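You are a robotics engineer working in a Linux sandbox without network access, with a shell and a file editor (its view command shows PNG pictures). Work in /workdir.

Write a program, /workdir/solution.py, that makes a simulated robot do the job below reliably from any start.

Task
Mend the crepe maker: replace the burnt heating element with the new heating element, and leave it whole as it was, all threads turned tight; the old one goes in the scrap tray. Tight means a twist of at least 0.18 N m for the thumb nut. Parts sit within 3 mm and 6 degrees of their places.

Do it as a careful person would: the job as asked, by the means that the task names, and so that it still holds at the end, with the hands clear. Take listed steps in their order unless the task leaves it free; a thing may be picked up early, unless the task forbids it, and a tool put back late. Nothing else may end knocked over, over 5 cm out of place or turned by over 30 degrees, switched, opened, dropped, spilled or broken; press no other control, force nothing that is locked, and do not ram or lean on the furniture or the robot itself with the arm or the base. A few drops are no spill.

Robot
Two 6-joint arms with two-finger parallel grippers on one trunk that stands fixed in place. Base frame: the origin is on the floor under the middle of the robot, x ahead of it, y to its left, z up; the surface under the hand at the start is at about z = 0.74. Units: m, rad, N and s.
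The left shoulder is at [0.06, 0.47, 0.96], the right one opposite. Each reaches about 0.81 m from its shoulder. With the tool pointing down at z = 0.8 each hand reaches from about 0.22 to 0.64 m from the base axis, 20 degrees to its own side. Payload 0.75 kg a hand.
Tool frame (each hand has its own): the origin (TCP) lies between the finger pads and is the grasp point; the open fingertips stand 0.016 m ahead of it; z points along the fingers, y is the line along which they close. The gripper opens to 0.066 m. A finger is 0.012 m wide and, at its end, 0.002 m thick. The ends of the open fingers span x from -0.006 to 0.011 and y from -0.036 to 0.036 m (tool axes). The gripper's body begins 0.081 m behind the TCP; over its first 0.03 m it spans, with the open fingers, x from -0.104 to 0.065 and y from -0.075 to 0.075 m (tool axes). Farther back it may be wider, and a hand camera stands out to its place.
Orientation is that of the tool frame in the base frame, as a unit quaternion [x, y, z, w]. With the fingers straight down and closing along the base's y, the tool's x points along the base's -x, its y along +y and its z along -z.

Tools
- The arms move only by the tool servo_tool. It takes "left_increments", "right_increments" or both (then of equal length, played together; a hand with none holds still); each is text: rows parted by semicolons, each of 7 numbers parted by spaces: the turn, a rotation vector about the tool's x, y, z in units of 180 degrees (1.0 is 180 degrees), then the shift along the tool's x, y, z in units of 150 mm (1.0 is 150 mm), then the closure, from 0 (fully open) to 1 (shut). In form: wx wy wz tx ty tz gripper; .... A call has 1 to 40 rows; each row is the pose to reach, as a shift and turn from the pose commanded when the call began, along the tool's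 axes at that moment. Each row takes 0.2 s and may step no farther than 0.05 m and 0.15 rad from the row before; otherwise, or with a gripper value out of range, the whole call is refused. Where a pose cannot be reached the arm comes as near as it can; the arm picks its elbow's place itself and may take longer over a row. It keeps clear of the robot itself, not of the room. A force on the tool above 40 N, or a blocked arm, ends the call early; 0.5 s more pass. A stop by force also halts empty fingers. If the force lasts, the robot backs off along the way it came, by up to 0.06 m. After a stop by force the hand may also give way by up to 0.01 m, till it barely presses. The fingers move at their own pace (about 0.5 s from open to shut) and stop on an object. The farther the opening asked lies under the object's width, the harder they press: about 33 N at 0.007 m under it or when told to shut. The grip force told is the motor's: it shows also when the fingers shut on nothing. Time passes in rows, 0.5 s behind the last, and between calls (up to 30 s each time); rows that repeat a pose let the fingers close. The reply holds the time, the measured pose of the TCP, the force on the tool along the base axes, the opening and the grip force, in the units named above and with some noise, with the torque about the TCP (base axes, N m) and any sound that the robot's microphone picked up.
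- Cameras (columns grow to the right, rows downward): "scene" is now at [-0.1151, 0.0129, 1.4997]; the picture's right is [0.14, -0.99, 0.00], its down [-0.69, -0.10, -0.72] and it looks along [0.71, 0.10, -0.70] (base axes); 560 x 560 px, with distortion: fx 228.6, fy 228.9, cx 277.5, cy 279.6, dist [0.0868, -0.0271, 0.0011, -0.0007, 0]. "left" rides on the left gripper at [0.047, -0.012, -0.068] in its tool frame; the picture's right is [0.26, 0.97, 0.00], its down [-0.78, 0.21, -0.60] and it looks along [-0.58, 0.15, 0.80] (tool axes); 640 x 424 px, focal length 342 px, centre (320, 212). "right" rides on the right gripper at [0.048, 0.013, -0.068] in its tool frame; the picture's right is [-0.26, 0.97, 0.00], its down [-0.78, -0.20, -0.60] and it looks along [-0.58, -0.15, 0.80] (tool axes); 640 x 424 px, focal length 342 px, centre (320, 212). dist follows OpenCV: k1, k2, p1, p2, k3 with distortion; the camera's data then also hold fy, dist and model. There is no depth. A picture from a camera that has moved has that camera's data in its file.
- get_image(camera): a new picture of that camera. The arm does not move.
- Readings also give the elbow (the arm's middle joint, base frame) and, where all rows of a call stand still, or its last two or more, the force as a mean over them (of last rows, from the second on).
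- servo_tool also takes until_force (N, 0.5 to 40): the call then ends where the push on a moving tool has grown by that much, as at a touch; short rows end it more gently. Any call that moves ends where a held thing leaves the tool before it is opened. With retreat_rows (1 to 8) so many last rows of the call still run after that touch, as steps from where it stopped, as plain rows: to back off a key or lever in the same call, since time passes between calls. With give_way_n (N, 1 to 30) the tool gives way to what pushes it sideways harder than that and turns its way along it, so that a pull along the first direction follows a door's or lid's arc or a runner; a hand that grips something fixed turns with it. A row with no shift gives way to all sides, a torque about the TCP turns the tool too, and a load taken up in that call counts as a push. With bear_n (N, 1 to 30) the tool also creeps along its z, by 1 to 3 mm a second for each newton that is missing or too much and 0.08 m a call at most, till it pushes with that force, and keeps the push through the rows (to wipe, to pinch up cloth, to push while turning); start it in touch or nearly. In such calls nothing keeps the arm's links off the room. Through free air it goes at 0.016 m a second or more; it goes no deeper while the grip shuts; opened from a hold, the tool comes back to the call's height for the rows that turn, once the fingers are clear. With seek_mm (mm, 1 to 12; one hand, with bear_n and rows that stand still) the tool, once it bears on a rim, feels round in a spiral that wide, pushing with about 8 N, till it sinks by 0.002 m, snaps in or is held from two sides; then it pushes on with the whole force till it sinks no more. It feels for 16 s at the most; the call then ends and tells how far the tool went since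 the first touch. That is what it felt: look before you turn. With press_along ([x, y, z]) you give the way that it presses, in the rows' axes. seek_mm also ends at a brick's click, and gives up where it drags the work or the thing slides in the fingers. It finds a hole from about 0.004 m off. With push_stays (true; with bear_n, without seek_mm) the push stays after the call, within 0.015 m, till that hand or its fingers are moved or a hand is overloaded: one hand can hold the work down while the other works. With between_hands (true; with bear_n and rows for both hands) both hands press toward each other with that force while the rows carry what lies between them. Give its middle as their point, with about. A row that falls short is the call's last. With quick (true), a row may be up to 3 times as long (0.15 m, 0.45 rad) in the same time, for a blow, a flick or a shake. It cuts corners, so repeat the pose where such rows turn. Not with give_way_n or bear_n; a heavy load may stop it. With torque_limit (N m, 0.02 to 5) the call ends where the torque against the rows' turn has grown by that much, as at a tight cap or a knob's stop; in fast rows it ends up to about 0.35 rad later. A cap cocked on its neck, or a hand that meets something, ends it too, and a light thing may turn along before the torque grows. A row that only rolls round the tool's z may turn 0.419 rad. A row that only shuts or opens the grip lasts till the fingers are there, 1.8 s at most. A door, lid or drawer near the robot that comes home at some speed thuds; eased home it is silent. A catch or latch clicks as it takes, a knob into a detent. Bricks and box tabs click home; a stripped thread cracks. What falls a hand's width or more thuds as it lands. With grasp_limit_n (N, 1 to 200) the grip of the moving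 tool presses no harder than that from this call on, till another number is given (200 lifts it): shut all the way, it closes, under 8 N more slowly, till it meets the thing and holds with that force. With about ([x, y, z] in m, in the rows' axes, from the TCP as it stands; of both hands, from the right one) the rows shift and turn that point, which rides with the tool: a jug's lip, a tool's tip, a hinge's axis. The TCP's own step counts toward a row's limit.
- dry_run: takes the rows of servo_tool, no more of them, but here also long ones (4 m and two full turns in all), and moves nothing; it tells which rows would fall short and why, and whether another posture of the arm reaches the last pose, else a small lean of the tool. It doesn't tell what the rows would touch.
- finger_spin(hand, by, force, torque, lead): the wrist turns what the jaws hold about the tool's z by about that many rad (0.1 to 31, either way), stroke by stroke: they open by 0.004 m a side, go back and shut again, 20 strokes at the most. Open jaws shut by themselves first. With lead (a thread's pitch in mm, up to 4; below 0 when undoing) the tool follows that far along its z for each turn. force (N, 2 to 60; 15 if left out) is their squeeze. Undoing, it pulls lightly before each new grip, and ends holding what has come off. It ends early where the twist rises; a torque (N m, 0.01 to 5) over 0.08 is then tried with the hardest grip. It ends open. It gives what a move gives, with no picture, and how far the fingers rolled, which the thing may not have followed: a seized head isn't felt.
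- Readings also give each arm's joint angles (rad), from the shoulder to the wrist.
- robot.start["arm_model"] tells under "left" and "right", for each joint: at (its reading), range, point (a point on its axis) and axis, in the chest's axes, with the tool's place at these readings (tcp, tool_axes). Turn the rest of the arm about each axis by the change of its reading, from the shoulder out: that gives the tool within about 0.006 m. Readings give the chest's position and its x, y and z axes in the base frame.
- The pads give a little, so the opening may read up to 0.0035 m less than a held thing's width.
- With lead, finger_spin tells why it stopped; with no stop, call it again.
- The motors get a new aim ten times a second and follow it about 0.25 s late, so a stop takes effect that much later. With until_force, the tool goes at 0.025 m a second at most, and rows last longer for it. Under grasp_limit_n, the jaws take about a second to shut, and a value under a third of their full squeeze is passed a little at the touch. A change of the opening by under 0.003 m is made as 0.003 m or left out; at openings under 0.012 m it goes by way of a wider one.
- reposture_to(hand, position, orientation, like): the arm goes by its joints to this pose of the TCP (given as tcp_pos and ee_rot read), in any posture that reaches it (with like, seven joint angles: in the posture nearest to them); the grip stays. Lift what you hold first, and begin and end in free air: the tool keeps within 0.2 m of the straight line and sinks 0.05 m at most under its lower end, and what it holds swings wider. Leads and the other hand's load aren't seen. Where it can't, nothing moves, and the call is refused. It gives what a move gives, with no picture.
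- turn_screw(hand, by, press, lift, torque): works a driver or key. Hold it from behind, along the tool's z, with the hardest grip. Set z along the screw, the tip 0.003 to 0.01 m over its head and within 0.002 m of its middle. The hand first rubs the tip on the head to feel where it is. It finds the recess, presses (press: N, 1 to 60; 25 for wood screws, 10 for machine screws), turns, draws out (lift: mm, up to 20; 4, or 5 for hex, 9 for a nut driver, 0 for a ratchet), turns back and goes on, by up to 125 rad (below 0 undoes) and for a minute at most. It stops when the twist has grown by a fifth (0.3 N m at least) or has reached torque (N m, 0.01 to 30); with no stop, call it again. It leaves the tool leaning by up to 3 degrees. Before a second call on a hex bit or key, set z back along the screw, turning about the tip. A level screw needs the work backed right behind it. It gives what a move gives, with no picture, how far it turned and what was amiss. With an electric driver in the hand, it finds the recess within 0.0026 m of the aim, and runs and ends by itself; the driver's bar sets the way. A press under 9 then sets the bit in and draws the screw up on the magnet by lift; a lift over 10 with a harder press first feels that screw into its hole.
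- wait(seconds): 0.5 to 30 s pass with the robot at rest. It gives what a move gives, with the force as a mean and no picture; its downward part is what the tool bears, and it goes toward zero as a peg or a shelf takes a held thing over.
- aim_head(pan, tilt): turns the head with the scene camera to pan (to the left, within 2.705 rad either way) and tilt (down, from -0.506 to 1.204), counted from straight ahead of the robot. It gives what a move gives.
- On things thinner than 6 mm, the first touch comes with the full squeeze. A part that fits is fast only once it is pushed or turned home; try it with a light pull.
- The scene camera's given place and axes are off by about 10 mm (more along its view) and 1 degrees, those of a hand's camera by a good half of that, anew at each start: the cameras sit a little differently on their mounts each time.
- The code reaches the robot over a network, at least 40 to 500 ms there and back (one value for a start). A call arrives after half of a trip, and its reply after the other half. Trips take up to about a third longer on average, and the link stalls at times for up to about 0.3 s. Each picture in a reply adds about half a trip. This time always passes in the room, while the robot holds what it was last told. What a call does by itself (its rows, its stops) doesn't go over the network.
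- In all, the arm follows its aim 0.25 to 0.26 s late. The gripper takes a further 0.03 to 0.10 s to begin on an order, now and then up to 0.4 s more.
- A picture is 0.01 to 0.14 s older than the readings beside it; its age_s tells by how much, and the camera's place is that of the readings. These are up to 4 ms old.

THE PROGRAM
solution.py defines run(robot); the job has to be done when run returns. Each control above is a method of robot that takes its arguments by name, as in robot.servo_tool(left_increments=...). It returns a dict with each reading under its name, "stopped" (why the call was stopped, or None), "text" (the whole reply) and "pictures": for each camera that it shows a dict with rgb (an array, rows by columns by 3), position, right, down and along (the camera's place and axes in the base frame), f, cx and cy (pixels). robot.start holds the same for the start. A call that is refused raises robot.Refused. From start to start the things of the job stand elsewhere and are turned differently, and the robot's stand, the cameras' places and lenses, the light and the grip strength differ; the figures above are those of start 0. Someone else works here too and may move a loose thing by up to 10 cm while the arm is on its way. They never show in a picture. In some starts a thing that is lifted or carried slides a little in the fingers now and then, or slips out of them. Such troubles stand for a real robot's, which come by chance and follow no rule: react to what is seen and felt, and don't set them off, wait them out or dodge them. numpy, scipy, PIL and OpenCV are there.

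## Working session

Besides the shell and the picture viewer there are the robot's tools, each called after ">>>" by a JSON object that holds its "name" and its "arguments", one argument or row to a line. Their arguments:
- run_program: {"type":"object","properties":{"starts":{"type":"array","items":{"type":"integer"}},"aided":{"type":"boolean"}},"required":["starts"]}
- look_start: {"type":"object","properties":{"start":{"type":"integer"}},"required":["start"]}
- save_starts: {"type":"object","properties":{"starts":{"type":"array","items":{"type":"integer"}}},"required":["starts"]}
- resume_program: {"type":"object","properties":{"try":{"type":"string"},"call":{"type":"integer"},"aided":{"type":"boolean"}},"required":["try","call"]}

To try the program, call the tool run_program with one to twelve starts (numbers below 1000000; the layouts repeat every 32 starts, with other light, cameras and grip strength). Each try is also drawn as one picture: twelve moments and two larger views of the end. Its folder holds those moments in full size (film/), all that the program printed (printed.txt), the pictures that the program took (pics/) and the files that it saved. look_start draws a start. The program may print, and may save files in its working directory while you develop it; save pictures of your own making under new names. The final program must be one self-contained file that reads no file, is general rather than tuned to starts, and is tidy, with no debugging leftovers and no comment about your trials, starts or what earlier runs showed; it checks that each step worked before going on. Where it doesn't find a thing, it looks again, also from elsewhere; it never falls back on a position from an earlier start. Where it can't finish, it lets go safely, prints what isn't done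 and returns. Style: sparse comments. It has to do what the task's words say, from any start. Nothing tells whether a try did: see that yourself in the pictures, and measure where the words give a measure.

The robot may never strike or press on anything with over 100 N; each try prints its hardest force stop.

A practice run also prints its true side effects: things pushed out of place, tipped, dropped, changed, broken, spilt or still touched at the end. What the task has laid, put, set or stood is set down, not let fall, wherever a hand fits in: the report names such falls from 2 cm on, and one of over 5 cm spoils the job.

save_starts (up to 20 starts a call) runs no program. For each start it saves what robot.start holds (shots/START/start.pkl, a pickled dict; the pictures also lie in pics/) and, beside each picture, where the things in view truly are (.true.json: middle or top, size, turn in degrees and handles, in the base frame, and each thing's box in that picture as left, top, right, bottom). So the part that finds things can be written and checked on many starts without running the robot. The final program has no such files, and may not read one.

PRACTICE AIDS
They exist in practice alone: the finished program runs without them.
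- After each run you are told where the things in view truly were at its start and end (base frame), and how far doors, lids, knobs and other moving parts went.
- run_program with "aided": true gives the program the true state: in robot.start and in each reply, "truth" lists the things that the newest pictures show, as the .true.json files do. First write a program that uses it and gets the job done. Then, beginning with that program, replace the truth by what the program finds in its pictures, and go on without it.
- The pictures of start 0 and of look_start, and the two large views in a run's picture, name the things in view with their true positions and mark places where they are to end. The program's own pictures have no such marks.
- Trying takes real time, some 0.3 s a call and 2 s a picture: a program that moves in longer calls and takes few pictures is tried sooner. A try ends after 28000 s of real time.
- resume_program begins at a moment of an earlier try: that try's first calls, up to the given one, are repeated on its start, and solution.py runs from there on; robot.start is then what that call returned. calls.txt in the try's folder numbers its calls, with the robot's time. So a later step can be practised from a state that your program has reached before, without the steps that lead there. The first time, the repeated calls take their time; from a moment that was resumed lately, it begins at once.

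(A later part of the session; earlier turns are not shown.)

```bash
cd /workdir/dev; cat src/20_vision* src/30_shapes*
```

```text
# ---------------------------------------------------------------- fitting outlines to pictures

class Shape:
    """Outline samples and hiding solids of a rigid thing. Built in mm, kept in m."""

    def __init__(self, step=1.5):
        self.step, self.data, self.solids = step, np.zeros((0, 17)), []
        self.weight = 1.0

    def curve(self, P, T, length, r=0.0, side=0, faces=None, own=-1):
        row = np.zeros((len(P), 17))
        row[:, :3], row[:, 3:6] = P * MM, T
        row[:, 6:11] = r * MM, side, own, length / len(P) * MM, self.weight
        if faces is not None:
            row[:, 11:] = np.ravel(faces)
        self.data = np.vstack([self.data, row])

    def join(self, other, shift=np.zeros(3)):
        data = other.data.copy()
        data[:, :3] += shift
        data[data[:, 8] >= 0, 8] += len(self.solids)
        self.data = np.vstack([self.data, data])
        self.solids += [(kind, a + shift, b + shift * (1 if kind == 'box' else Z)) for kind, a, b in other.solids]
        return self

    def line(self, a, b, **kw):
        a, b = np.array(a, float), np.array(b, float)
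        n = max(2, int(norm(b - a) / self.step + 0.37))
        self.curve(a + np.outer((np.arange(n) + 0.5) / n, b - a), unit(b - a), norm(b - a), **kw)

    def circle(self, x, y, z, radius, span=(0, 2 * np.pi), **kw):
        length = radius * (span[1] - span[0])
        n = max(10, int(length / self.step + 0.37))
        a = span[0] + (np.arange(n) + 0.5) / n * (span[1] - span[0])
        c, s = np.cos(a), np.sin(a)
        self.curve(np.c_[x + radius * c, y + radius * s, z + 0 * a], np.c_[-s, c, 0 * a], length, **kw)

    def box(self, lo, hi, r=0.0, foot=True):
        lo, hi = np.minimum(lo, hi).astype(float), np.maximum(lo, hi).astype(float)
        self.solids.append(('box', (lo + 0.3 + 0.3 * r) * MM, (hi - 0.3 - 0.3 * r) * MM))
        for k, i, j in ((0, 1, 2), (1, 2, 0), (2, 0, 1)):
            for si, sj in ((-1, -1), (-1, 1), (1, -1), (1, 1)):
                if not foot and ((i == 2 and si < 0) or (j == 2 and sj < 0)):
                    continue
                a = lo + r
                a[i], a[j] = (hi[i] - r if si > 0 else a[i]), (hi[j] - r if sj > 0 else a[j])
                b = a.copy()
                b[k] = hi[k] - r
                if r == 0:
                    self.line(a, b)
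                    continue
                for side in (-1, 1):
                    self.line(a, b, r=r, side=side, faces=(si * np.eye(3)[i], sj * np.eye(3)[j]),
                              own=len(self.solids) - 1)

    def drum(self, x, y, r, z0, z1, foot=True, top=True):
        self.solids.append(('drum', np.array([x, y, z0 + 0.2]) * MM, np.array([r - 0.3, 0, z1 - 0.2]) * MM))
        for z in [z0] * foot + [z1] * top:
            self.circle(x, y, z, r)
        for side in (-1, 1):
            self.line((x, y, z0), (x, y, z1), r=r, side=side, own=len(self.solids) - 1)

    def hides(self, P, eye, own=-1):
        hidden = np.zeros(len(P), bool)
        D = eye - P
        D[np.abs(D) < 1e-9] = 1e-9
        for k, (kind, a, b) in enumerate(self.solids):
            t0, t1 = (a - P) / D, (b - P) / D
            near, far = np.minimum(t0, t1), np.maximum(t0, t1)
            if kind == 'box':
                near, far = near.max(1), far.min(1)
            else:
                o, d = P[:, :2] - a[:2], D[:, :2]
                dd = (d * d).sum(1)
                mid = -(o * d).sum(1) / dd
                half2 = mid ** 2 - ((o * o).sum(1) - b[0] ** 2) / dd
                half = np.where(half2 > 0, np.sqrt(np.abs(half2)), -1.0)
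                near, far = np.maximum(near[:, 2], mid - half), np.minimum(far[:, 2], mid + half)
            hidden |= (far > np.maximum(near, 0)) & (near < 1) & (own != k)
        return hidden

    def points(self, eye, rows=slice(None)):
        d = self.data[rows]
        P, T, r = d[:, :3], d[:, 3:6], d[:, 6]
        across = eye - P
        across -= T * (across * T).sum(1)[:, None]
        sine = np.clip(r / (norm(across) + 1e-9), 0, 1)[:, None]
        across = unit(across)
        n = d[:, 7:8] * np.cross(T, across) * np.sqrt(1 - sine ** 2) + across * sine
        facing = ((n * d[:, 11:14]).sum(1) >= 0) & ((n * d[:, 14:17]).sum(1) >= 0)
        return P + r[:, None] * n, facing


class Picture:
    """A camera picture with its lens, edge maps and a mask of the pixels that may be used."""

    def __init__(self, raw):
        self.rgb = np.ascontiguousarray(raw['rgb'])
        self.K = np.array([[raw['f'], 0, raw['cx']], [0, raw.get('fy', raw['f']), raw['cy']], [0, 0, 1.0]])
        if 'dist' in raw:
            self.rgb = cv2.undistort(self.rgb, self.K, np.array(raw['dist'], float))
        self.h, self.w = self.rgb.shape[:2]
        self.pose = tf(raw['position'], Rotation.from_matrix(np.c_[raw['right'], raw['down'], raw['along']]).as_rotvec())
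        level = np.percentile(self.rgb[..., 1], 80) + 10.0
        self.soft = cv2.GaussianBlur(np.sqrt((self.rgb.astype(np.float32) + 4) / level), (0, 0), 0.8)
        self.free = np.ones((self.h, self.w), np.uint8)
        self.maps = {}

    def project(self, P):
        return P[..., :2] / np.maximum(P[..., 2:], 1e-3) * self.K.diagonal()[:2] + self.K[:2, 2] - 0.5

    def ray(self, uv):
        uv = np.asarray(uv, float)
        return np.concatenate([(uv + 0.5 - self.K[:2, 2]) / self.K.diagonal()[:2], np.ones_like(uv[..., :1])], -1)

    def on_level(self, uv, z):
        d = self.ray(uv) @ self.pose[:3, :3].T
        return self.pose[:3, 3] + d * ((z - self.pose[2, 3]) / np.minimum(d[..., 2:], -1e-3))

    def pixel(self, P):
        return self.project(apply(inv(self.pose), P))

    def usable(self, uv, margin=3):
        u, v = np.round(uv[..., 0]).astype(int), np.round(uv[..., 1]).astype(int)
        inside = (u >= margin) & (u < self.w - margin) & (v >= margin) & (v < self.h - margin)
        return inside & (self.free[np.clip(v, 0, self.h - 1), np.clip(u, 0, self.w - 1)] > 0)

    def sample(self, uv, image=None):
        uv = uv.astype(np.float32)
        return cv2.remap(self.soft if image is None else image, uv[..., 0], uv[..., 1], cv2.INTER_LINEAR,
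                         borderMode=cv2.BORDER_REPLICATE)

    def edge_maps(self, blur):
        """Nearness to an edge, for each of twelve directions."""
        if blur not in self.maps:
            soft = cv2.GaussianBlur(self.soft, (0, 0), 0.6)
            gx, gy = cv2.Sobel(soft, -1, 1, 0, scale=0.125), cv2.Sobel(soft, -1, 0, 1, scale=0.125)
            xx, yy, xy = (cv2.GaussianBlur(g.sum(2), (0, 0), 1) for g in (gx * gx, gy * gy, gx * gy))
            angle = 0.5 * np.arctan2(2 * xy, xx - yy)
            size = np.sqrt(np.hypot(xx - yy, 2 * xy))
            size = size ** 2 / (size ** 2 + 0.035 ** 2) * self.free
            grow = cv2.getStructuringElement(cv2.MORPH_ELLIPSE, (blur | 1, blur | 1))
            maps = []
            for k in range(12):
                m = (size * np.cos(angle - k * np.pi / 12) ** 24).astype(np.float32)
                m = cv2.GaussianBlur(cv2.dilate(m, grow), (0, 0), max(0.5, blur / 2.5))
                maps.append(np.pad((m - 0.6 * cv2.blur(m, (41, 41))) * self.free, 1))
            self.maps[blur] = np.array(maps)
        return self.maps[blur]

    def support(self, uv, normal, blur):
        k = np.round(np.arctan2(normal[..., 1], normal[..., 0]) * 12 / np.pi).astype(int) % 12
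        u = np.clip(uv[..., 0] + 1.5, 0, self.w + 1).astype(int)
        v = np.clip(uv[..., 1] + 1.5, 0, self.h + 1).astype(int)
        return self.edge_maps(blur)[k, v, u]

    def edges_near(self, uv, normal, reach):
        """Offsets along the normals, and strengths, of the edges that cross them."""
        pitch = 0.5 if reach < 5 else 1.0
        s = np.arange(-reach - 1.5, reach + 1.6, pitch)
        line = uv[:, None] + s[None, :, None] * normal[:, None]
        along = normal[:, None, ::-1] * (1, -1)
        profile = sum(self.sample(line + t * along) for t in (-1.5, 0, 1.5)) / 3
        g = norm(profile[:, 2:] - profile[:, :-2]) / (2 * pitch)
        a, b, c = g[:, :-2], g[:, 1:-1], g[:, 2:]
        peak = (b > a) & (b >= c) & (b > 0.012) & self.usable(line[:, 2:-2], 1)
        offset = s[2:-2] + pitch * np.clip(0.5 * (a - c) / np.minimum(a - 2 * b + c, -1e-9), -0.5, 0.5)
        return offset, np.where(peak, b ** 2 / (b ** 2 + 0.03 ** 2) * np.sqrt(b / (g.max(1)[:, None] + 1e-9)), 0)


def outline(pic, shape, T, others=(), spacing=3.0, margin=None):
    """The visible samples of a shape at pose T in the camera: rows, points, pixels, normals, weights."""
    eye = inv(T)[:3, 3]
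    P, ok = shape.points(eye)
    C = apply(T, P)
    uv = pic.project(C)
    run = pic.project(C + shape.data[:, 9:10] * (shape.data[:, 3:6] @ T[:3, :3].T)) - uv
    length = np.minimum(norm(run), spacing)
    ok &= (C[:, 2] > 0.02) & (np.diff(np.floor(np.cumsum(length) / spacing + 1e-6), prepend=0) > 0)
    ok &= pic.usable(uv) if margin is None else (np.abs(uv - pic.K[:2, 2]) < pic.K[:2, 2] + margin).all(1)
    rows = np.flatnonzero(ok)
    rows = rows[~shape.hides(P[rows], eye, shape.data[rows, 8])]
    for other, place in others:
        back = inv(place)
        rows = rows[~other.hides(apply(back, C[rows]), back[:3, 3])]
    return rows, P[rows], uv[rows], unit(run[rows])[:, ::-1] * (1, -1), shape.data[rows, 10]


class Fit:
    """A pose in a camera, how sure it is, and how much of the outline the picture bears out."""

    def __init__(self, T, info, share=0.0, count=0.0):
        self.T, self.info, self.share, self.count = T, info, share, count


def refine(pic, shape, T, spread, others=(), reaches=(12, 8, 5, 3, 2), prior=None):
    """Pulls the outline onto the picture's edges. spread: doubt of the prior along and about the shape's axes."""
    prior = T if prior is None else prior
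    stiff = np.diag(1 / np.square(spread)) if np.ndim(spread) == 1 else spread
    fit = Fit(T, np.zeros((6, 6)))
    for reach in reaches:
        rows, P, uv, normal, weight = outline(pic, shape, T, others)
        if len(rows) < 6:
            return Fit(T, np.zeros((6, 6)))
        offset, strength = pic.edges_near(uv, normal, reach)
        for scale in (reach / 1.5, reach / 2.2, reach / 3, reach / 3):
            C = apply(T, P)
            miss = offset - ((pic.project(C) - uv) * normal).sum(1)[:, None]
            vote = strength / (1 + (miss / scale) ** 2) ** 2
            best = vote.argmax(1)[:, None]
            miss, vote = np.take_along_axis(miss, best, 1)[:, 0], np.take_along_axis(vote, best, 1)[:, 0]
            slope = np.c_[normal, -(normal * C[:, :2]).sum(1) / C[:, 2]] * (pic.K[0, 0] / C[:, 2:]) @ T[:3, :3]
            J = np.c_[slope, np.cross(P, slope)]
            w = vote * weight / (1.0 + scale ** 2)
            info = J.T @ (J * w[:, None])
            step = np.linalg.solve(info + stiff, J.T @ (w * miss) - stiff @ twist(inv(prior) @ T))
            T = T @ tf(step[:3], step[3:])
        good = ((strength > 0.2) & (np.abs(miss[:, None] + offset - np.take_along_axis(offset, best, 1)) < 1.3)).any(1)
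        fit = Fit(T, info, float(good @ weight / weight.sum()), float(good @ weight))
    return fit


def swing(pic, shape, T, others=(), reach=48, rolls=(0,), zooms=(1,), keep=3):
    """Poses that fit best when the camera is swung by up to reach pixels."""
    blur = 5 if reach > 20 else 3
    steps = np.arange(-reach, reach + 1, blur - 1.0)
    shifts = np.stack(np.meshgrid(steps, steps), -1).reshape(-1, 2)
    rows, P, uv, normal, weight = outline(pic, shape, T, others, spacing=6.0, margin=60)
    if len(rows) < 6:
        return [T]
    C = apply(T, P)
    middle = unit(unit(C).mean(0))
    turns = Rotation.from_rotvec(np.c_[-shifts[:, 1], shifts[:, 0], 0 * shifts[:, 0]] / pic.K[0, 0]).as_matrix()
    found = []
    for roll in rolls:
        for zoom in zooms:
            move = tf(middle * (zoom - 1) * norm(C).mean(), middle * roll)
            score = pic.support(pic.project(apply(move, C) @ turns.transpose(0, 2, 1)), normal, blur) @ weight
            grid = score.reshape(len(steps), -1).astype(np.float32)
            for k in np.flatnonzero(grid == cv2.dilate(grid, np.ones((3, 3)))):
                found.append((score[k], k, move))
    found.sort(key=lambda f: -f[0])
    return [tf(w=Rotation.from_matrix(turns[k]).as_rotvec()) @ move @ T for _, k, move in found[:keep]]


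def find(pic, shape, T, spread, others=(), reach=18):
    """Fits a shape that is expected near the pose T, given in the base frame like those of the things that hide it."""
    back = inv(pic.pose)
    T, others = back @ T, [(other, back @ P) for other, P in others]
    steps = np.arange(-(reach // 40), reach // 40 + 1)
    starts = [T] + swing(pic, shape, T, others, reach, 0.06 * steps, 1 + 0.045 * steps, keep=len(steps) + 1)
    return max((refine(pic, shape, S, spread, others, prior=T) for S in starts), key=lambda f: f.count)


def scan(pic, shape, middle, size, yaws, blur, keep=5):
    """Level poses within size of the middle, at its height, that fit the picture best."""
    back = inv(pic.pose)
    pitch = (blur - 1) * max(apply(back, middle)[2], 0.1) / pic.K[0, 0]
    axes = [np.arange(-half, half + pitch, pitch) for half in np.broadcast_to(size, 2)]
    grid = np.stack(np.meshgrid(*axes, [0.0], indexing='ij'), -1).reshape(-1, 3)
    found = []
    for yaw in yaws:
        T = back @ flat(*middle, yaw)
        rows, P, uv, normal, weight = outline(pic, shape, T, spacing=4.0, margin=np.inf)
        few = slice(None, None, len(rows) // 90 + 1)
        C = (apply(T, P[few])[None] + (grid @ back[:3, :3].T)[:, None]).astype(np.float32)
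        score = pic.support(pic.project(C), normal[few], blur) @ weight[few] / weight[few].sum()
        field = score.reshape(len(axes[0]), -1).astype(np.float32)
        peaks = np.flatnonzero(field == cv2.dilate(field, np.ones((5, 5))))
        found += [(score[k], flat(*(middle + grid[k]), yaw)) for k in peaks[np.argsort(-score[peaks])[:keep]]]
    return [T for _, T in sorted(found, key=lambda f: -f[0])[:keep]]


# ---------------------------------------------------------------- the things, in mm

MOUNT = {'left': tf((0.0476, -0.0126, -0.068), (-0.5435, -0.4183, 1.2643)),
         'right': tf((0.0476, 0.0126, -0.068), (-0.4479, -0.5818, 1.759))}


def finger_corners(opening, back):
    """The four corners of a finger's cross-section, back mm behind its tip."""
    y, z = opening / 2 / MM, 16 - back
    return np.array([(x, y + thick, z) for thick in (0.099 * back, 2.08 + 0.432 * back)
                     for x in (7.73 + 0.203 * back, -2.06 - 0.359 * back)])


def fingers_shape(opening):
    s = Shape(1.0)
    for mirror in ((1, 1, 1), (1, -1, 1)):
        tip, near, mid, far = (finger_corners(opening, back) * mirror for back in (0, 1, 26, 40))
        s.line(tip[0], tip[1])
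        s.line(near[1], far[1])
        s.line(near[2], mid[2])
    return s


def mask_fingers(pic, mount, opening):
    for mirror in ((1, 1, 1), (1, -1, 1)):
        base = np.array([(x, opening / 2 / MM + y, z) for x in (-25, 30) for y in (4, 32) for z in (-22, -55)])
        for P in (np.vstack([finger_corners(opening, back) for back in (0, 62)]), base):
            uv = pic.project(apply(inv(mount), P * mirror * MM))
            hull = cv2.convexHull(np.clip(uv, -5000, 5000).astype(np.int32))
            cv2.fillConvexPoly(pic.free, hull, 0)
            cv2.polylines(pic.free, [hull], True, 0, 7)


def housing_shape():
    s = Shape()
    s.box((-146.6, -116.6, 0), (146.6, 116.6, 60.3), foot=False)
    s.circle(0, 0, 60.5, 99.8)
    for x in (-130, 130):
        s.drum(x, 0, 11.9, 60.5, 103.4)
        s.drum(x, 0, 2.85, 103.4, 122, foot=False, top=False)
    s.drum(0, 0, 9, 61.5, 74.6, top=False)
    s.drum(0, 0, 2.85, 74.6, 97.5, foot=False, top=False)
    s.box((-21.8, -89.8, 60.5), (21.8, -60.2, 65.8), foot=False)
    return s


def plate_shape():
    s = Shape()
    s.drum(0, 0, 109.4, 33.2, 42.3)
    s.drum(0, 0, 107.7, 0, 33.2, top=False)
    for g in (-1, 1):
        s.box((100 * g, -17.9, 31), (165 * g, 17.9, 36.5))
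        s.box((157.3 * g, -27.7, 21.2), (176.8 * g, 27.7, 41.6), r=3.7)
        s.circle(130 * g, 0, 36.6, 3.9)
    return s


def nut_shape():
    s = Shape(1.0)
    s.drum(0, 0, 13.75, 6.3, 18.1)
    s.drum(0, 0, 7.6, 0, 6.3, top=False)
    s.circle(0, 0, 18.1, 3.05)
    return s


def bar_shape():
    s = Shape()
    s.box((-79.7, -10, 0), (79.7, 10, 10))
    for x in (-50, 0, 50):
        s.circle(x, 0, 10, 3.63)
    return s


def element_shape():
    s = Shape()
    s.box((-19.9, -87.8, 0.5), (19.9, -62.1, 24.6))
    for side in (-1, 1):
        s.circle(0, 0, 4.2, 71.9, r=3.9, side=side)
    return s


def tray_shape():
    s = Shape(3.0)
    s.box((-110, -107.5, 0), (110, 107.5, 22))
    return s


def patch(x, y0, y1):
    """Points that cover a rectangle on the table."""
    axes = [np.linspace(a, b, int((b - a) / 18) + 2) for a, b in ((-x, x), (y0, y1))]
    return np.stack(np.meshgrid(*axes, [0.0]), -1).reshape(-1, 3) * MM


def hoops(*radii):
    angles = [np.linspace(0, 2 * np.pi, int(r / 2.5) + 2)[1:] for r in radii]
    return np.vstack([r * MM * np.c_[np.cos(a), np.sin(a), 0 * a] for r, a in zip(radii, angles)])


HOUSING, PLATE, NUT, BAR = housing_shape(), plate_shape(), nut_shape(), bar_shape()
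ELEMENT, TRAY = element_shape(), tray_shape()
```

```bash
cd /workdir/dev; cat src/40_arm* src/45_table*
```

```text
# ---------------------------------------------------------------- the robot

class Trouble(Exception):
    pass


FRICTION = np.array([5, 9, 7, 4, 3, 6]) * 1e-3
SLACK = np.array([0, 20, 0, 0, 0, 6]) * 1e-3
STIFFNESS = np.array([75, 180, 180, 50, 130, 20])
ARM_DOUBT = [0.02, 0.012, 0.018, 0.05, 0.04, 0.05] + [0.7 * MM] * 3 + [0.2 * DEG] * 3
OPEN = 0.066


def closure(opening):
    return float(np.clip(1 - opening / OPEN, 0, 1))


class Rig:
    def __init__(self, robot):
        self.robot, self.now = robot, robot.start
        self.state = np.zeros(24)
        self.doubt = np.diag(np.square(ARM_DOUBT * 2 + [0] * 6))
        self.anchor = np.eye(4)
        self.left, self.right = Arm(self, 'left', 0), Arm(self, 'right', 12)

    def call(self, tool, **arguments):
        self.now = {**self.now, **getattr(self.robot, tool)(**arguments)}
        return self.now

    def set_anchor(self, T):
        """Takes a thing that stands level at a known height, somewhere near T, as the mark to learn from."""
        self.anchor = flat(*T[:2, 3], TABLE, yaw_of(T))
        self.doubt[24:], self.doubt[:, 24:] = 0, 0
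        self.doubt[24:, 24:] = np.diag(np.square([0.05, 0.05, 0.5 * MM, 0.1 * DEG, 0.1 * DEG, 0.3]))

    def picture(self, camera):
        return Picture(self.call('get_image', camera=camera)['pictures'][camera])

    def play(self, aims, free=False, **options):
        """Plays a list of commanded poses and finger openings for each arm. False if it was cut short."""
        count = max(len(steps) for steps in aims.values())
        aims = {arm: arm.script(steps, count) for arm, steps in aims.items()}
        for k in range(0, count, 40):
            before = {arm: arm.q for arm in aims}
            rows = {arm.name + '_increments': arm.rows(path[k:k + 40]) for arm, path in aims.items()}
            reply = self.call('servo_tool', **rows, **options)
            cut = bool(reply['stopped']) or 'out of reach' in reply['text']
            for arm, path in aims.items():
                arm.aim = path[k:k + 40][-1][0]
                if cut:
                    arm.aim = arm.read_pose()
                elif free and k + 40 >= count:
                    arm.rebase(before[arm])
            for arm in aims:
                arm.check_load()
            if cut:
                return False
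        return True

    def move(self, aims, free=False):
        if not self.play(aims, free):
            raise Trouble('a move was cut short (%s)' % (self.now['stopped'] or 'out of reach'))

    def ease(self, *arms):
        """Stops pressing."""
        self.play({arm: [blend(arm.aim, arm.read_pose(), t) for t in (0.5, 1)] for arm in arms})


class Arm:
    """One arm. Poses are true ones: what the joints read, corrected by what the camera has shown."""

    def __init__(self, rig, name, first):
        self.rig, self.name, self.side, self.first = rig, name, SIDE[name], first
        self.aim = self.read_pose()
        self.grip = closure(self.opening)
        self.mount = MOUNT[name]
        self.way = np.zeros(6)
        self.load, self.carried = None, np.eye(4)
        self.views = 0

    @property
    def error(self):
        """Offsets of the six joints and of the camera's mount."""
        return self.rig.state[self.first:self.first + 12]

    def read(self, what):
        return self.rig.now[self.name + '_' + what]

    def read_pose(self):
        return tf(self.read('tcp_pos'), Rotation.from_quat(self.read('ee_rot')).as_rotvec())

    @property
    def opening(self):
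        return self.read('opening')

    def joints_of(self, T):
        q = inverse(self.side, T)
        read = np.delete(self.read('joint angles'), 2)
        return q if np.abs(q - read).max() < 0.1 else read

    @property
    def q(self):
        return self.joints_of(self.read_pose())

    def true(self, q):
        return forward(self.side, q + self.error[:6])

    @property
    def pose(self):
        return self.true(self.q)

    @property
    def load_pose(self):
        return self.camera(self.q) @ self.carried

    def placing(self, P):
        """The tool pose that brings the load to the pose P."""
        return P @ inv(self.load_pose) @ self.pose

    def solve(self, T):
        return inverse(self.side, T) - self.error[:6]

    def reaches(self, *poses, spare=0.0):
        q, margin = np.array([self.solve(T) for T in poses]), spare * np.array([0.1, 0.1, 0.45, 0.1, 0.1, 0.1])
        return bool(np.all(q > LOW + margin) and np.all(q < HIGH - margin))

    def check_load(self):
        part = self.load
        if part and self.grip == 1 and self.opening < part.width - 0.006:
            part.pose, part.astray, self.load = self.load_pose, True, None
            raise Trouble('the %s has slipped out of the fingers' % part.name)

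    def sag(self, q):
        """How far the joints have to be led to bear the load."""
        return jacobian(self.side, q)[2] * self.load.weight / STIFFNESS if self.load and self.load.weight else 0.0

    def lead(self):
        return self.joints_of(self.aim) - self.q - self.sag(self.q)

    def rebase(self, before):
        """After a move through free air the command can only be a friction's breadth from the joints."""
        q, lead = self.q, np.clip(self.lead(), -1.4 * FRICTION, 1.4 * FRICTION)
        self.aim = forward(self.side, q + self.sag(q) + np.where(np.abs(q - before) > 0.012, self.way * FRICTION, lead))

    def script(self, steps, count):
        aim, out = self.aim, []
        for step in steps:
            if np.ndim(step):
                aim = step
            else:
                self.grip = closure(step)
            out.append((aim, self.grip))
        return out + out[-1:] * (count - len(out))

    def rows(self, script):
        back = inv(self.aim)
        return '; '.join(' '.join('%.6f' % v for v in (*rotvec(back @ T) / np.pi, *(back @ T)[:3, 3] / 0.15, grip))
                         for T, grip in script)

    def aims(self, joints):
        """Commands that lead each joint by its friction, so that the tool follows the path."""
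        q, lead, out = self.q, np.clip(self.lead(), -2 * FRICTION, 2 * FRICTION), []
        for target in joints:
            moves = np.abs(target - q) > 2.5e-3
            self.way = np.where(moves, np.sign(target - q), self.way)
            lead = np.where(moves, self.way * FRICTION, lead)
            q = np.where(moves, target, q)
            out.append(forward(self.side, q + lead + self.sag(q)))
        return out

    def straight(self, A, B, step):
        move = twist(inv(A) @ B)
        n = int(max(norm(move[:3]) / step, norm(move[3:]) / 0.1)) + 1
        return [self.solve(blend(A, B, k / n)) for k in range(1, n + 1)]

    def arc(self, A, B):
        """Joints from pose A to pose B that never dip below both; a long roll is made first, by itself."""
        a, b = self.solve(A), self.solve(B)
        n = int(max(np.abs(b - a)[:5].max() / 0.09, norm((B - A)[:3, 3]) / 0.03)) + 1
        excess = b[5] - a[5] - np.clip(b[5] - a[5], -0.06 * n - 0.3, 0.06 * n + 0.3)
        rolls = int(np.ceil(abs(excess) / 0.39))
        joints = [a + np.eye(6)[5] * excess * (k + 1) / rolls for k in range(rolls)]
        a = a + np.eye(6)[5] * excess
        for n in range(n, 99):
            poses = [self.true(a + (b - a) * k / n) for k in range(n + 1)]
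            poses = [up(max(0, min(A[2, 3], B[2, 3]) - T[2, 3])) @ T for T in poses]
            steps = np.array([twist(inv(S) @ T) for S, T in zip(poses, poses[1:])])
            if norm(steps[:, :3]).max() < 0.033 and norm(steps[:, 3:]).max() < 0.115:
                break
        return joints + [self.solve(T) for T in poses[1:]]

    def checked(self, joints):
        if np.isnan(joints).any() or (np.abs(np.clip(joints[-1], LOW, HIGH) - joints[-1]) > 0.1).any():
            raise Trouble('a pose is out of reach of the %s arm' % self.name)
        return self.aims(joints)

    def path(self, poses, step=0.02):
        return self.checked([q for A, B in zip([self.pose] + list(poses), poses) for q in self.straight(A, B, step)])

    def route(self, T, height=0.0):
        """Up, across with the tool no lower than height, and down."""
        A, B = (up(max(0, height - P[2, 3])) @ P for P in (self.pose, T))
        self.checked([self.solve(A), self.solve(B)])
        return self.checked(self.straight(self.pose, A, 0.03) * int(height > self.pose[2, 3]) + self.arc(A, B)
                            + self.straight(B, T, 0.03) * int(height > T[2, 3]))

    def swing(self, T, height=0.0):
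        self.rig.move({self: self.route(T, height)}, free=True)

    def line(self, *poses, step=0.02, free=True):
        self.rig.move({self: self.path(poses, step)}, free)

    def fingers(self, opening):
        self.rig.play({self: [opening]})

    def joint_steps(self, point, shift, turn=None):
        """Steps of the shoulder and the wrist that shift a point held by the hand and turn it about the vertical."""
        J = jacobian(self.side, self.q + self.error[:6])
        J = np.vstack([J[:3] + np.cross(J[3:].T, point - self.pose[:3, 3]).T, J[5]])
        used, wanted = ([1, 3, 4], shift) if turn is None else ([1, 3, 4, 5], np.r_[shift, turn])
        steps = np.zeros(6)
        steps[used] = np.linalg.solve(J[:len(used), used], wanted)
        return steps

    def nudged(self, steps):
        """Commands for small steps of single joints; one that turns back first takes up its slack."""
        way = np.where(steps != 0, np.sign(steps), self.way)
        start, self.way = self.joints_of(self.aim) + (way - self.way) / 2 * SLACK, way
        n = int(np.abs(steps).max() / 0.012) + 1
        return [forward(self.side, start + steps * k / n) for k in range(1, n + 1)]

    def pressing(self, T, force):
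        """The command that holds the tool at T while it exerts a force."""
        q = self.solve(T)
        return forward(self.side, q + jacobian(self.side, q)[:3].T @ force / STIFFNESS)

    def settle(self, T, tolerance=1.5 * MM, tries=2):
        for _ in range(tries):
            if norm((T - self.pose)[:3, 3]) < tolerance:
                return
            self.line(T)

    # the camera

    def camera(self, q):
        return self.true(q) @ tf(self.error[6:9], self.error[9:]) @ self.mount

    def look(self, mask=True):
        pic = self.rig.picture(self.name)
        pic.q = self.q
        pic.pose = self.camera(pic.q)
        if mask:
            mask_fingers(pic, self.mount, self.opening)
        return pic

    def view(self, target, distance, yaw, pitch=0.0, row=0.25):
        """The tool pose that shows a point above the middle of the picture."""
        T = down((0, 0, 0), yaw, pitch)
        return tf(np.asarray(target) - apply(T @ self.mount, unit(np.array([0, -row, 1])) * distance)) @ T

    def find_mount(self):
        """Finds where the camera sits, from the fingers' outline at two openings."""
        prior, spread = inv(MOUNT[self.name]), np.array([4 * MM] * 3 + [0.4 * DEG] * 3)
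        stiff = np.diag(spread ** -2)
        for opening in (OPEN, 0.036):
            self.fingers(opening)
            pic, shape = self.look(mask=False), fingers_shape(self.opening)
            starts = swing(pic, shape, prior, zooms=(0.88, 0.94, 1, 1.06, 1.12), keep=8) if opening == OPEN else [prior]
            fit = max((refine(pic, shape, T, stiff, prior=prior) for T in starts), key=lambda f: f.count)
            log('mount %.2f' % fit.share, mmdeg(MOUNT[self.name] @ fit.T))
            if fit.share < 0.8:
                self.fingers(OPEN)
                return False
            prior, stiff = fit.T, stiff + fit.info
        self.mount = inv(prior)
        self.fingers(OPEN)
        return True

    def learn(self, pic, fit, creep=0.0):
        """Kalman update of the arms' offsets and the anchor's pose from a view of the anchor."""
        rig = self.rig
        P, joints = rig.doubt, np.arange(6) + self.first
        P[joints, joints] += 0.7e-3 ** 2
        P[[24, 25, 29], [24, 25, 29]] += np.square([1, 1, 6]) * creep ** 2
        state, anchor = rig.state, rig.anchor

        def residual(x):
            rig.state = state + x[:24]
            return twist(inv(fit.T) @ inv(self.camera(pic.q)) @ anchor @ tf(x[24:27], x[27:]))

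        R = 4 * np.linalg.inv(fit.info + np.eye(6)) + np.diag(np.square([0.2 * MM] * 3 + [0.1 * DEG] * 3))
        x = np.zeros(30)
        for _ in range(2):
            r = residual(x)
            H = np.array([(residual(x + 1e-5 * e) - r) / 1e-5 for e in np.eye(30)]).T
            K = P @ H.T @ np.linalg.inv(H @ P @ H.T + R)
            x = K @ (H @ x - r)
        rig.state, rig.anchor = state + x[:24], anchor @ tf(x[24:27], x[27:])
        rig.doubt = P - K @ H @ P
        self.views += 1
        pic.pose = self.camera(pic.q)


# ---------------------------------------------------------------- the table, from the scene camera

CELL = 0.005
GRID = np.stack(np.meshgrid(np.arange(0.1, 1.1, CELL), np.arange(-1.1, 1.1, CELL), [TABLE], indexing='ij'), -1)[:, :, 0]


def cells(P):
    index = np.round((P[..., :2] - GRID[0, 0, :2]) / CELL).astype(int)
    return np.clip(index[..., 0], 0, GRID.shape[0] - 1), np.clip(index[..., 1], 0, GRID.shape[1] - 1)


def distances(mask):
    return np.minimum(cv2.distanceTransform((~mask).astype(np.uint8), cv2.DIST_L2, 5), 1000) * CELL


def opened(mask, width):
    kernel = cv2.getStructuringElement(cv2.MORPH_ELLIPSE, (int(width / CELL) | 1,) * 2)
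    return cv2.morphologyEx(mask.astype(np.uint8), cv2.MORPH_OPEN, kernel) > 0


def stretch(flags, index):
    """The first and last index of the unbroken run of true flags round an index."""
    gaps = np.flatnonzero(~flags)
    return gaps[gaps < index].max(initial=-1) + 1, gaps[gaps > index].min(initial=len(flags)) - 1


class Table:
    """A top view of the table: its edges, the red tray, grey rings, and how far each place is from other things."""

    def __init__(self, pic, known, M):
        uv = pic.pixel(GRID)
        r, g, b = cv2.split(np.log(cv2.GaussianBlur(pic.sample(uv, pic.rgb).astype(np.float32), (0, 0), 0.7) + 3))
        hidden = np.zeros(g.shape, np.uint8)
        for points in known:
            shadow = np.array(cells(pic.on_level(pic.pixel(points), TABLE))[::-1]).T
            cv2.fillConvexPoly(hidden, cv2.convexHull(shadow), 1)
        hidden = distances(hidden > 0) < 0.025
        beside = ~hidden & (np.abs(GRID[..., :2] - M[:2, 3]) < (0.08, 0.5)).all(-1)
        self.light, self.grey, red = (c - np.median(c[beside]) for c in (g, b - r, r - g))
        wood = (np.abs(self.grey) < 0.25) & (np.abs(red) < 0.15) & (self.light > -0.8) & pic.usable(uv)
        red = opened(red > 0.45, 0.03)
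        hidden |= distances(red) < 0.035
        other = opened(~(wood | hidden), 0.06)
        i, j = cells(M[:3, 3])
        front = stretch(other[:, j - 80:j + 80].mean(1) < 0.4, i - 20)[0]
        right, left = stretch(other[front + 6:front + 46].mean(0) < 0.6, j)
        self.low, self.high = GRID[front + 1, right + 1, :2], GRID[-1, left - 1, :2]
        top = distances(~self.over(GRID)) > 0.03
        self.room = distances(opened(other & top, 0.05))
        self.bare = top & ~hidden
        self.tray = self.find_tray(red & top)

    def over(self, P, overhang=0.0):
        return ((P[..., :2] > self.low - overhang) & (P[..., :2] < self.high + overhang)).all(-1)

    def find_tray(self, red):
        blobs = [b for b in cv2.findContours(red.astype(np.uint8), cv2.RETR_EXTERNAL, cv2.CHAIN_APPROX_NONE)[0]
                 if 0.025 < cv2.contourArea(b) * CELL ** 2 < 0.08]
        if not blobs:
            return None
        (j, i), _, angle = cv2.minAreaRect(max(blobs, key=cv2.contourArea))
        return flat(*GRID[round(i) - 2, round(j)], wrap(-4 * angle * DEG) / 4)

    def rings(self):
        """Likely poses of an element: a thin grey ring on bare wood, with a light block on it."""
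        r = np.hypot(*np.mgrid[-20:21, -20:21]) * CELL / MM
        ring, around = np.abs(r - 72) < 5, (np.abs(r - 72) > 12) & (r < 96)
        grey = np.clip(self.grey, -0.1, 0.3)
        score = cv2.filter2D(grey, -1, ring / ring.sum() - 1.5 * around / around.sum()) * self.bare
        peaks = np.argwhere((score == cv2.dilate(score, np.ones((21, 21)))) & (score > 0.05))
        block, poses = cv2.GaussianBlur(grey * (self.light > -0.15), (0, 0), 2.5), []
        for i, j in sorted(peaks, key=lambda k: -score[tuple(k)])[:3]:
            options = np.array([flat(*GRID[i, j], yaw) for yaw in np.arange(0, 360, 5) * DEG])
            poses.append(options[block[cells(options[:, :3] @ (0, -0.075, 0, 1) + 0.008 * X)].argmax()])
        return poses
```

```bash
cd /workdir/dev; cat src/50_planner* src/55_looking*
```

```text
# ---------------------------------------------------------------- the parts, and where they can be held and laid

PAD = np.array([0.0026, 0, 0.016])
CLEAR = TABLE + 0.19
HAND_BOXES = np.array([[(-104, -75, -160), (70, 75, -81)], [(-35, -60, -81), (75, 60, -45)],
                       [(-22, -50, -45), (20, 50, 16)]]) * MM
HAND_RIM = np.array([(x, y, -0.09) for x in (-0.104, -0.02, 0.07) for y in (-0.075, 0, 0.075)])
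MAKER_FOOT = patch(147, -117, 117)


def tips(p, yaw=0.0, pitch=0.0):
    return down(p, yaw, pitch) @ tf(-PAD)


def raised(T):
    return up(max(0.0, CLEAR - T[2, 3])) @ T


class Part:
    """A part: its seat in the maker, the spot and width at which it is held (mm), and the room it needs on the table."""

    def __init__(self, name, shape, foot, seat=(0, 0, 0), spot=(0, 0, 0), width=0.0, alike=1, pitches=(0,), weight=0.0):
        self.name, self.shape, self.foot, self.weight = name, shape, foot, weight
        self.seat, self.spot, self.width = tf(np.array(seat) * MM), np.array(spot) * MM, width * MM
        self.turns = [rz(2 * np.pi * k / alike) for k in range(alike)]
        self.grips = [tips(self.spot, yaw, pitch) for pitch in pitches for yaw in (0, np.pi)[:2 if alike == 1 else 1]]
        self.pose, self.park = None, None
        self.fitted, self.astray = True, False


class Planner:
    def __init__(self, robot):
        self.rig = Rig(robot)
        self.arms = self.left, self.right = self.rig.left, self.rig.right
        self.plate = Part('plate', PLATE, np.vstack([hoops(20, 50, 80, 109), patch(177, -35, 35)]), (0, 0, 72.5),
                          (167, 0, 29.5), 55.4, weight=5.2)
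        self.nuts = [Part(name + ' thumb nut', NUT, hoops(14, 32), (x, 0, z), (0, 0, 10), 27, alike=12)
                     for name, x, z in (('left', -130, 109), ('right', 130, 109), ('inner', 0, 84.4))]
        self.bar = Part('clamp bar', BAR, np.vstack([patch(80, -10, 10), patch(15, -28, 28)]), (0, 0, 74.4), (0, 0, 3),
                        20, alike=2)
        self.old, self.new = (Part(name + ' element', ELEMENT, np.vstack([hoops(74), patch(20, -105, -47)]), (0, 0, 66),
                                   (0, -75, 11), 25.7, pitches=(0, 0.2, 0.35, 0.5, 0.6, 0.7)) for name in ('burnt', 'new'))
        self.tray = Part('scrap tray', TRAY, patch(110, -108, 108), alike=4)
        self.new.fitted = self.tray.fitted = False
        self.parts = [self.plate, self.new, self.old, self.bar, *self.nuts, self.tray]
        self.whole, self.open = (self.maker([self.plate, *self.nuts[:2]]).data[::5, :3], HOUSING.data[::3, :3])
        self.table, self.home = None, None

    def seat(self, part):
        return self.rig.anchor @ part.seat

    def maker(self, parts=None):
        shape = Shape().join(HOUSING)
        for part in parts or [p for p in self.parts if p.fitted]:
            shape.join(part.shape, part.seat[:3, 3])
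        return shape

    def lying(self, *besides):
        return [p for p in self.parts if not p.fitted and p.pose is not None and p not in besides
                and all(arm.load is not p for arm in self.arms)]

    def can(self, arm, T, spare=1.0, near=None):
        """Whether a hand can come down to T, clear of the table's other things and of the points near."""
        if not arm.reaches(T, raised(T), (T + raised(T)) / 2, spare=spare):
            return False
        if self.table.room[cells(apply(T, HAND_RIM))].min() < 0.012 * spare:
            return False
        P = apply(inv(T), np.zeros((0, 3)) if near is None else near)
        return not any(((P > lo - 0.012 * spare) & (P < hi + 0.012 * spare)).all(1).any() for lo, hi in HAND_BOXES)

    def holdable(self, arm, part, P, grip, spare=1.0, M=None):
        """Of the poses that are all the same as P for this part, the one that suits the wrist best, or None."""
        near = apply(self.rig.anchor if M is None else M, self.open if part in (self.bar, self.nuts[2]) else self.whole)
        poses = sorted((P @ turn for turn in part.turns), key=lambda Q: abs(np.nan_to_num(arm.solve(Q @ grip)[5])))
        return next((Q for Q in poses if self.can(arm, Q @ grip, spare, near)), None)

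    def grips_at(self, arm, part, P, grips=None, spare=1.0, M=None):
        return [G for G in (part.grips if grips is None else grips) if self.holdable(arm, part, P, G, spare, M) is not None]

    def handle_grip(self, arm, *places, M=None, spare=1.0):
        """How a hand can hold its handle of the plate at all of these places, or None."""
        near = apply(self.rig.anchor if M is None else M, self.open)
        near = near[near[:, 2] > TABLE + 0.03]
        for pitch in (0.2, 0.35, 0.5, 0.62, 0.72):
            grip = tips(self.plate.spot * (-arm.side, 1, 1), np.pi * (arm.side < 0), pitch)
            if all(self.can(arm, P @ grip, spare, near if P[2, 3] < TABLE + 0.03 else None) for P in places):
                return grip
        return None

    def room_beside(self, taken):
        mask = np.zeros(GRID.shape[:2], bool)
        mask[cells(np.vstack(taken))] = True
        return np.minimum(distances(mask), self.table.room)

    def free_places(self, foot, near, yaws, taken, gap, overhang=0.0, reach=0.4):
        """Level poses at which a footprint is clear of the points taken, the nearest and the first yaws first."""
        room, middles = self.room_beside(taken), GRID[::3, ::3].reshape(-1, 3)
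        middles = middles[(norm(middles[:, :2] - near) < reach) & self.table.over(middles)]
        found = []
        for k, yaw in enumerate(yaws):
            P = middles[:, None] + apply(rz(yaw), foot)
            free = middles[self.table.over(P, overhang).all(1) & (room[cells(P)].min(1) > gap)]
            found += [(cost + 0.004 * k, *p, yaw) for cost, p in zip(norm(free[:, :2] - near), free)]
        return (flat(*row[1:]) for row in sorted(found))

    def plate_park(self, M, spare=1.0):
        """Where both hands can set the plate down, to the right of the maker at M."""
        seat = M @ self.plate.seat
        if any(self.handle_grip(arm, seat, M=M, spare=spare) is None for arm in self.arms):
            return None
        taken = [apply(M, MAKER_FOOT)] + [apply(p.pose, p.foot) for p in self.lying(self.plate, self.new)]
        places = self.free_places(self.plate.foot, (self.table.low[0] + 0.12, M[1, 3] - 0.44),
                                  np.array([-90, -82, -98, -74, -106]) * DEG, taken, 0.014, 0.012, 0.15)
        return next((P for P in places if all(self.handle_grip(arm, seat, P, M=M, spare=spare) is not None
                                              for arm in self.arms)), None)

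    def parks(self, M, spare=1.0):
        """Places for all parts that still have to be laid aside while the maker stands at M, or None."""
        found, beside = {}, apply(M, (-0.2, 0, 0))[:2]
        if self.plate.fitted:
            found[self.plate] = self.plate_park(M, spare)
            if found[self.plate] is None:
                return None
        for part in (self.new, self.old, self.bar, *self.nuts):
            if part.park is None or part.fitted:
                others = {**{p: p.pose for p in self.lying(self.new if self.new.park is None else None)}, **found}
                taken = [apply(M, MAKER_FOOT)] + [apply(P, p.foot) for p, P in others.items()]
                yaws = np.array([-90, 90, 0, 180, -45, 135, 45, -135][:8 // len(part.turns) or 1]) * DEG
                found[part] = next((P for P in self.free_places(part.foot, beside, yaws, taken, 0.01 + 0.006 * spare)
                                    if self.grips_at(self.left, part, P, part.grips[:1], spare, M)), None)
                if found[part] is None:
                    return None
        return found

    def workable(self, M, spare):
        nuts = [tips((M @ nut.seat)[:3, 3], yaw_of(M)) for nut in self.nuts]
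        return all(self.can(self.left, T, spare) for T in nuts) and self.parks(M, spare) is not None

    def bench(self):
        """A pose of the maker, before the left arm, that leaves leeway for the work."""
        front, left = self.table.low[0], self.table.high[1]
        near = (front + 0.14 - 0.2 * max(0, front - 0.25), np.clip(left - 0.46, 0.19, 0.235))
        taken = [apply(p.pose, p.foot) for p in self.lying()]
        places = list(self.free_places(MAKER_FOOT, near, np.array([-97, -90, -104]) * DEG, taken, 0.01, 0.018, 0.1))
        for spare in (1.3, 0.9, 0.5):
            for M in places[:4] + places[4:100:8]:
                if self.workable(M, spare):
                    return M
        return None


# ---------------------------------------------------------------- looking

TRACKED = np.array([4 * MM] * 3 + [1 * DEG] * 3)
ROUGH = np.array([15 * MM] * 3 + [4 * DEG] * 3)
FAR = np.array([20 * MM, 20 * MM, 8 * MM, 1 * DEG, 1 * DEG, 5 * DEG])
LYING = np.array([8 * MM, 8 * MM, 3 * MM, 0.7 * DEG, 0.7 * DEG, 5 * DEG])
HELD = np.array([3 * MM] * 3 + [4 * DEG] * 3)
HEAD_POSES = [(0.0, 0.8), (0.3, 0.9), (-0.3, 0.9)]


class Looking(Planner):
    def rest(self, *arms):
        """Takes hands out of the way and out of the scene camera's view."""
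        poses = {arm: down((0.2, 0.7 * arm.side, 0.99), 0.5 * arm.side) for arm in arms}
        routes = {arm: arm.route(T, CLEAR) for arm, T in poses.items() if norm((T - arm.pose)[:3, 3]) > 0.05}
        if routes:
            self.rig.move(routes, free=True)

    def alone(self, arm):
        self.rest(*(other for other in self.arms if other is not arm))

    def face(self, arm, target, distance, turn=0.0):
        """Points a hand's camera at a target from above, if the arm can."""
        way = target - shoulder(arm.side)
        for turn, pitch in ((t, p) for t in (turn, turn / 2, 0) for p in (-0.15, 0, 0.2, 0.4, 0.6, 0.8)):
            T = raised(arm.view(target, distance, np.arctan2(way[1], way[0]) + turn, pitch))
            if self.can(arm, T, 0.7):
                self.alone(arm)
                arm.swing(T, CLEAR)
                return True
        return False

    def see_load(self, arm, pic):
        for spread, reach in ((HELD, 18), (4 * HELD, 60)):
            fit = find(pic, arm.load.shape, arm.load_pose, spread, reach=reach)
            log('load %.2f %d' % (fit.share, fit.count), reach, mmdeg(inv(arm.carried) @ fit.T), 'tilt %.1f' % (tilt_of(pic.pose @ fit.T) / DEG))
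            if fit.share > 0.65:
                arm.carried = fit.T
                return True
        return False

    def see(self, arm, need=False, moved=False):
        """Looks with a hand's camera, and notes where its load is and, if it shows, the maker."""
        pic, M = arm.look(), self.rig.anchor
        load_seen = not arm.load or self.see_load(arm, pic)
        hiding = [(arm.load.shape, arm.load_pose)] if arm.load else []
        tries = [(ROUGH, 84)] if moved or arm.views < 2 else [(TRACKED, 12), (ROUGH, 60)][:1 + need]
        for spread, reach in tries:
            fit = find(pic, self.maker(), M, spread, hiding, reach)
            pic.maker_seen = fit.share > 0.66 and fit.count > (120 if reach > 20 else 70)
            if pic.maker_seen:
                if moved:
                    self.rig.set_anchor(M)
                arm.learn(pic, fit, 0.3 * MM if reach != 60 else 10 * MM)
                break
        log('maker %.2f %d' % (fit.share, fit.count), reach, mmdeg(inv(M) @ self.rig.anchor), mmdeg(inv(self.rig.anchor) @ pic.pose @ fit.T))
        if need and not (pic.maker_seen and load_seen):
            raise Trouble('the %s is not where it was expected' % ('maker' if load_seen else arm.load.name))
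        return pic

    def spot(self, arm, pic, part, spread=LYING, reach=18, guess=None):
        """Finds a part that lies near where it is thought to be."""
        guess = part.pose if guess is None else guess
        fit = find(pic, part.shape, guess, spread, [(arm.load.shape, arm.load_pose)] if arm.load else [], reach)
        P = pic.pose @ fit.T
        log('spot', part.name, '%.2f %d' % (fit.share, fit.count), mmdeg(inv(guess) @ P))
        twins = [p.pose for p in self.lying(part) if p.shape is part.shape]
        if fit.share < 0.68 or fit.count < 30 or any(norm((P - Q)[:3, 3]) < 0.02 for Q in twins):
            return False
        points = part.shape.data[:, :3]
        nearest = points[norm(apply(P, points) - arm.pose[:3, 3]).argmin()]
        part.pose, part.astray = flat(*(apply(P, nearest) - apply(rz(yaw_of(P)), nearest)), yaw_of(P)), False
        return True

    def scene(self, attempt=0):
        self.rest(*self.arms)
        if attempt:
            pan, tilt = HEAD_POSES[attempt - 1]
            self.rig.call('aim_head', pan=pan, tilt=tilt)
        return self.rig.picture('scene')

    def find_maker(self):
        """Finds the maker with the scene camera, and then from near by. It has its socket toward the robot."""
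        for attempt in range(len(HEAD_POSES) + 1):
            pic, shape = self.scene(attempt), self.maker()
            guesses = scan(pic, shape, np.array([0.55, 0, TABLE]), (0.25, 0.6), np.arange(-175, 0, 7) * DEG, 5)
            fit = max((find(pic, shape, T, FAR) for T in guesses), key=lambda f: f.share * f.count)
            log('scene maker %.2f %d' % (fit.share, fit.count), mmdeg(pic.pose @ fit.T))
            if fit.share < 0.55:
                continue
            self.rig.set_anchor(pic.pose @ fit.T)
            self.table = self.read_table(pic)
            seen = [self.face(self.left, apply(self.rig.anchor, (x, 0, 0.1)), distance, turn)
                    and self.see(self.left, moved=x == 0).maker_seen
                    for x, distance, turn in ((0, 0.33, 0), (0.02, 0.26, -0.9), (-0.1, 0.2, 1.0))]
            if sum(seen) >= 2:
                self.table = self.read_table(pic)
                return
        raise Trouble('the maker cannot be found')

    def read_table(self, pic):
        """Sets the scene camera's aim right by the maker, and maps the table."""
        M, shape, middle = self.rig.anchor, self.maker(), (0, 0, 0.07)
        fit = find(pic, shape, M, FAR)
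        log('table: maker %.2f %d' % (fit.share, fit.count), mmdeg(inv(M) @ pic.pose @ fit.T))
        if fit.share > 0.55:
            pic.pose = pic.pose @ tf(w=np.cross(unit(apply(fit.T, middle)), unit(apply(inv(pic.pose) @ M, middle))))
        known = [(M, shape)] + [(p.pose, p.shape) for p in self.lying() if p is self.plate]
        return Table(pic, [apply(P, s.data[:, :3]) for P, s in known], M)

    def suggested(self, part):
        """Where the last scene picture shows something like the part."""
        twins = [p.pose for p in self.lying(part) if p.shape is part.shape]
        poses = self.table.rings() if part.shape is ELEMENT else [self.table.tray] if part is self.tray else []
        return [P for P in poses if P is not None and all(norm((P - Q)[:2, 3]) > 0.05 for Q in twins)]

    def survey(self, *parts):
        for attempt in range(len(HEAD_POSES) + 1):
            if attempt or not parts:
                self.table = self.read_table(self.scene(max(0, attempt - 1)))
            if all(self.suggested(part) for part in parts):
                for part in parts:
                    part.pose, part.astray = self.suggested(part)[0], True
                log('table', self.table.low, self.table.high, [mmdeg(part.pose) for part in parts])
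                return
        raise Trouble('the %s cannot be found' % ' or the '.join(part.name for part in parts))

    def guesses(self, part):
        middle = np.r_[part.pose[:2, 3], TABLE]
        yield middle
        if part.shape is ELEMENT or part is self.tray:
            self.survey()
            yield from (P[:3, 3] for P in self.suggested(part))
        for radius, count in ((0.1, 4), (0.22, 7)):
            for angle in np.arange(count) * 2 * np.pi / count:
                yield middle + radius * rz(angle)[:3, 0]

    def search(self, part):
        """Looks for a part with the hand cameras: where it was, where the scene camera suggests, and round about."""
        yaws = [0] if part.shape is NUT else np.arange(0, 360 / len(part.turns), 8) * DEG
        for middle in self.guesses(part):
            arms = sorted(self.arms, key=lambda arm: norm(middle - shoulder(arm.side)))
            arm = self.table.over(middle, 0.03) and next((arm for arm in arms if self.face(arm, middle, 0.28)), None)
            if arm:
                pic = self.see(arm)
                for guess in scan(pic, part.shape, middle, 0.13, yaws, 5 if part.shape is NUT else 9):
                    if self.spot(arm, pic, part, LYING * (1, 1, 2, 2, 2, 1), guess=guess):
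                        return
        raise Trouble('the %s cannot be found' % part.name)
```

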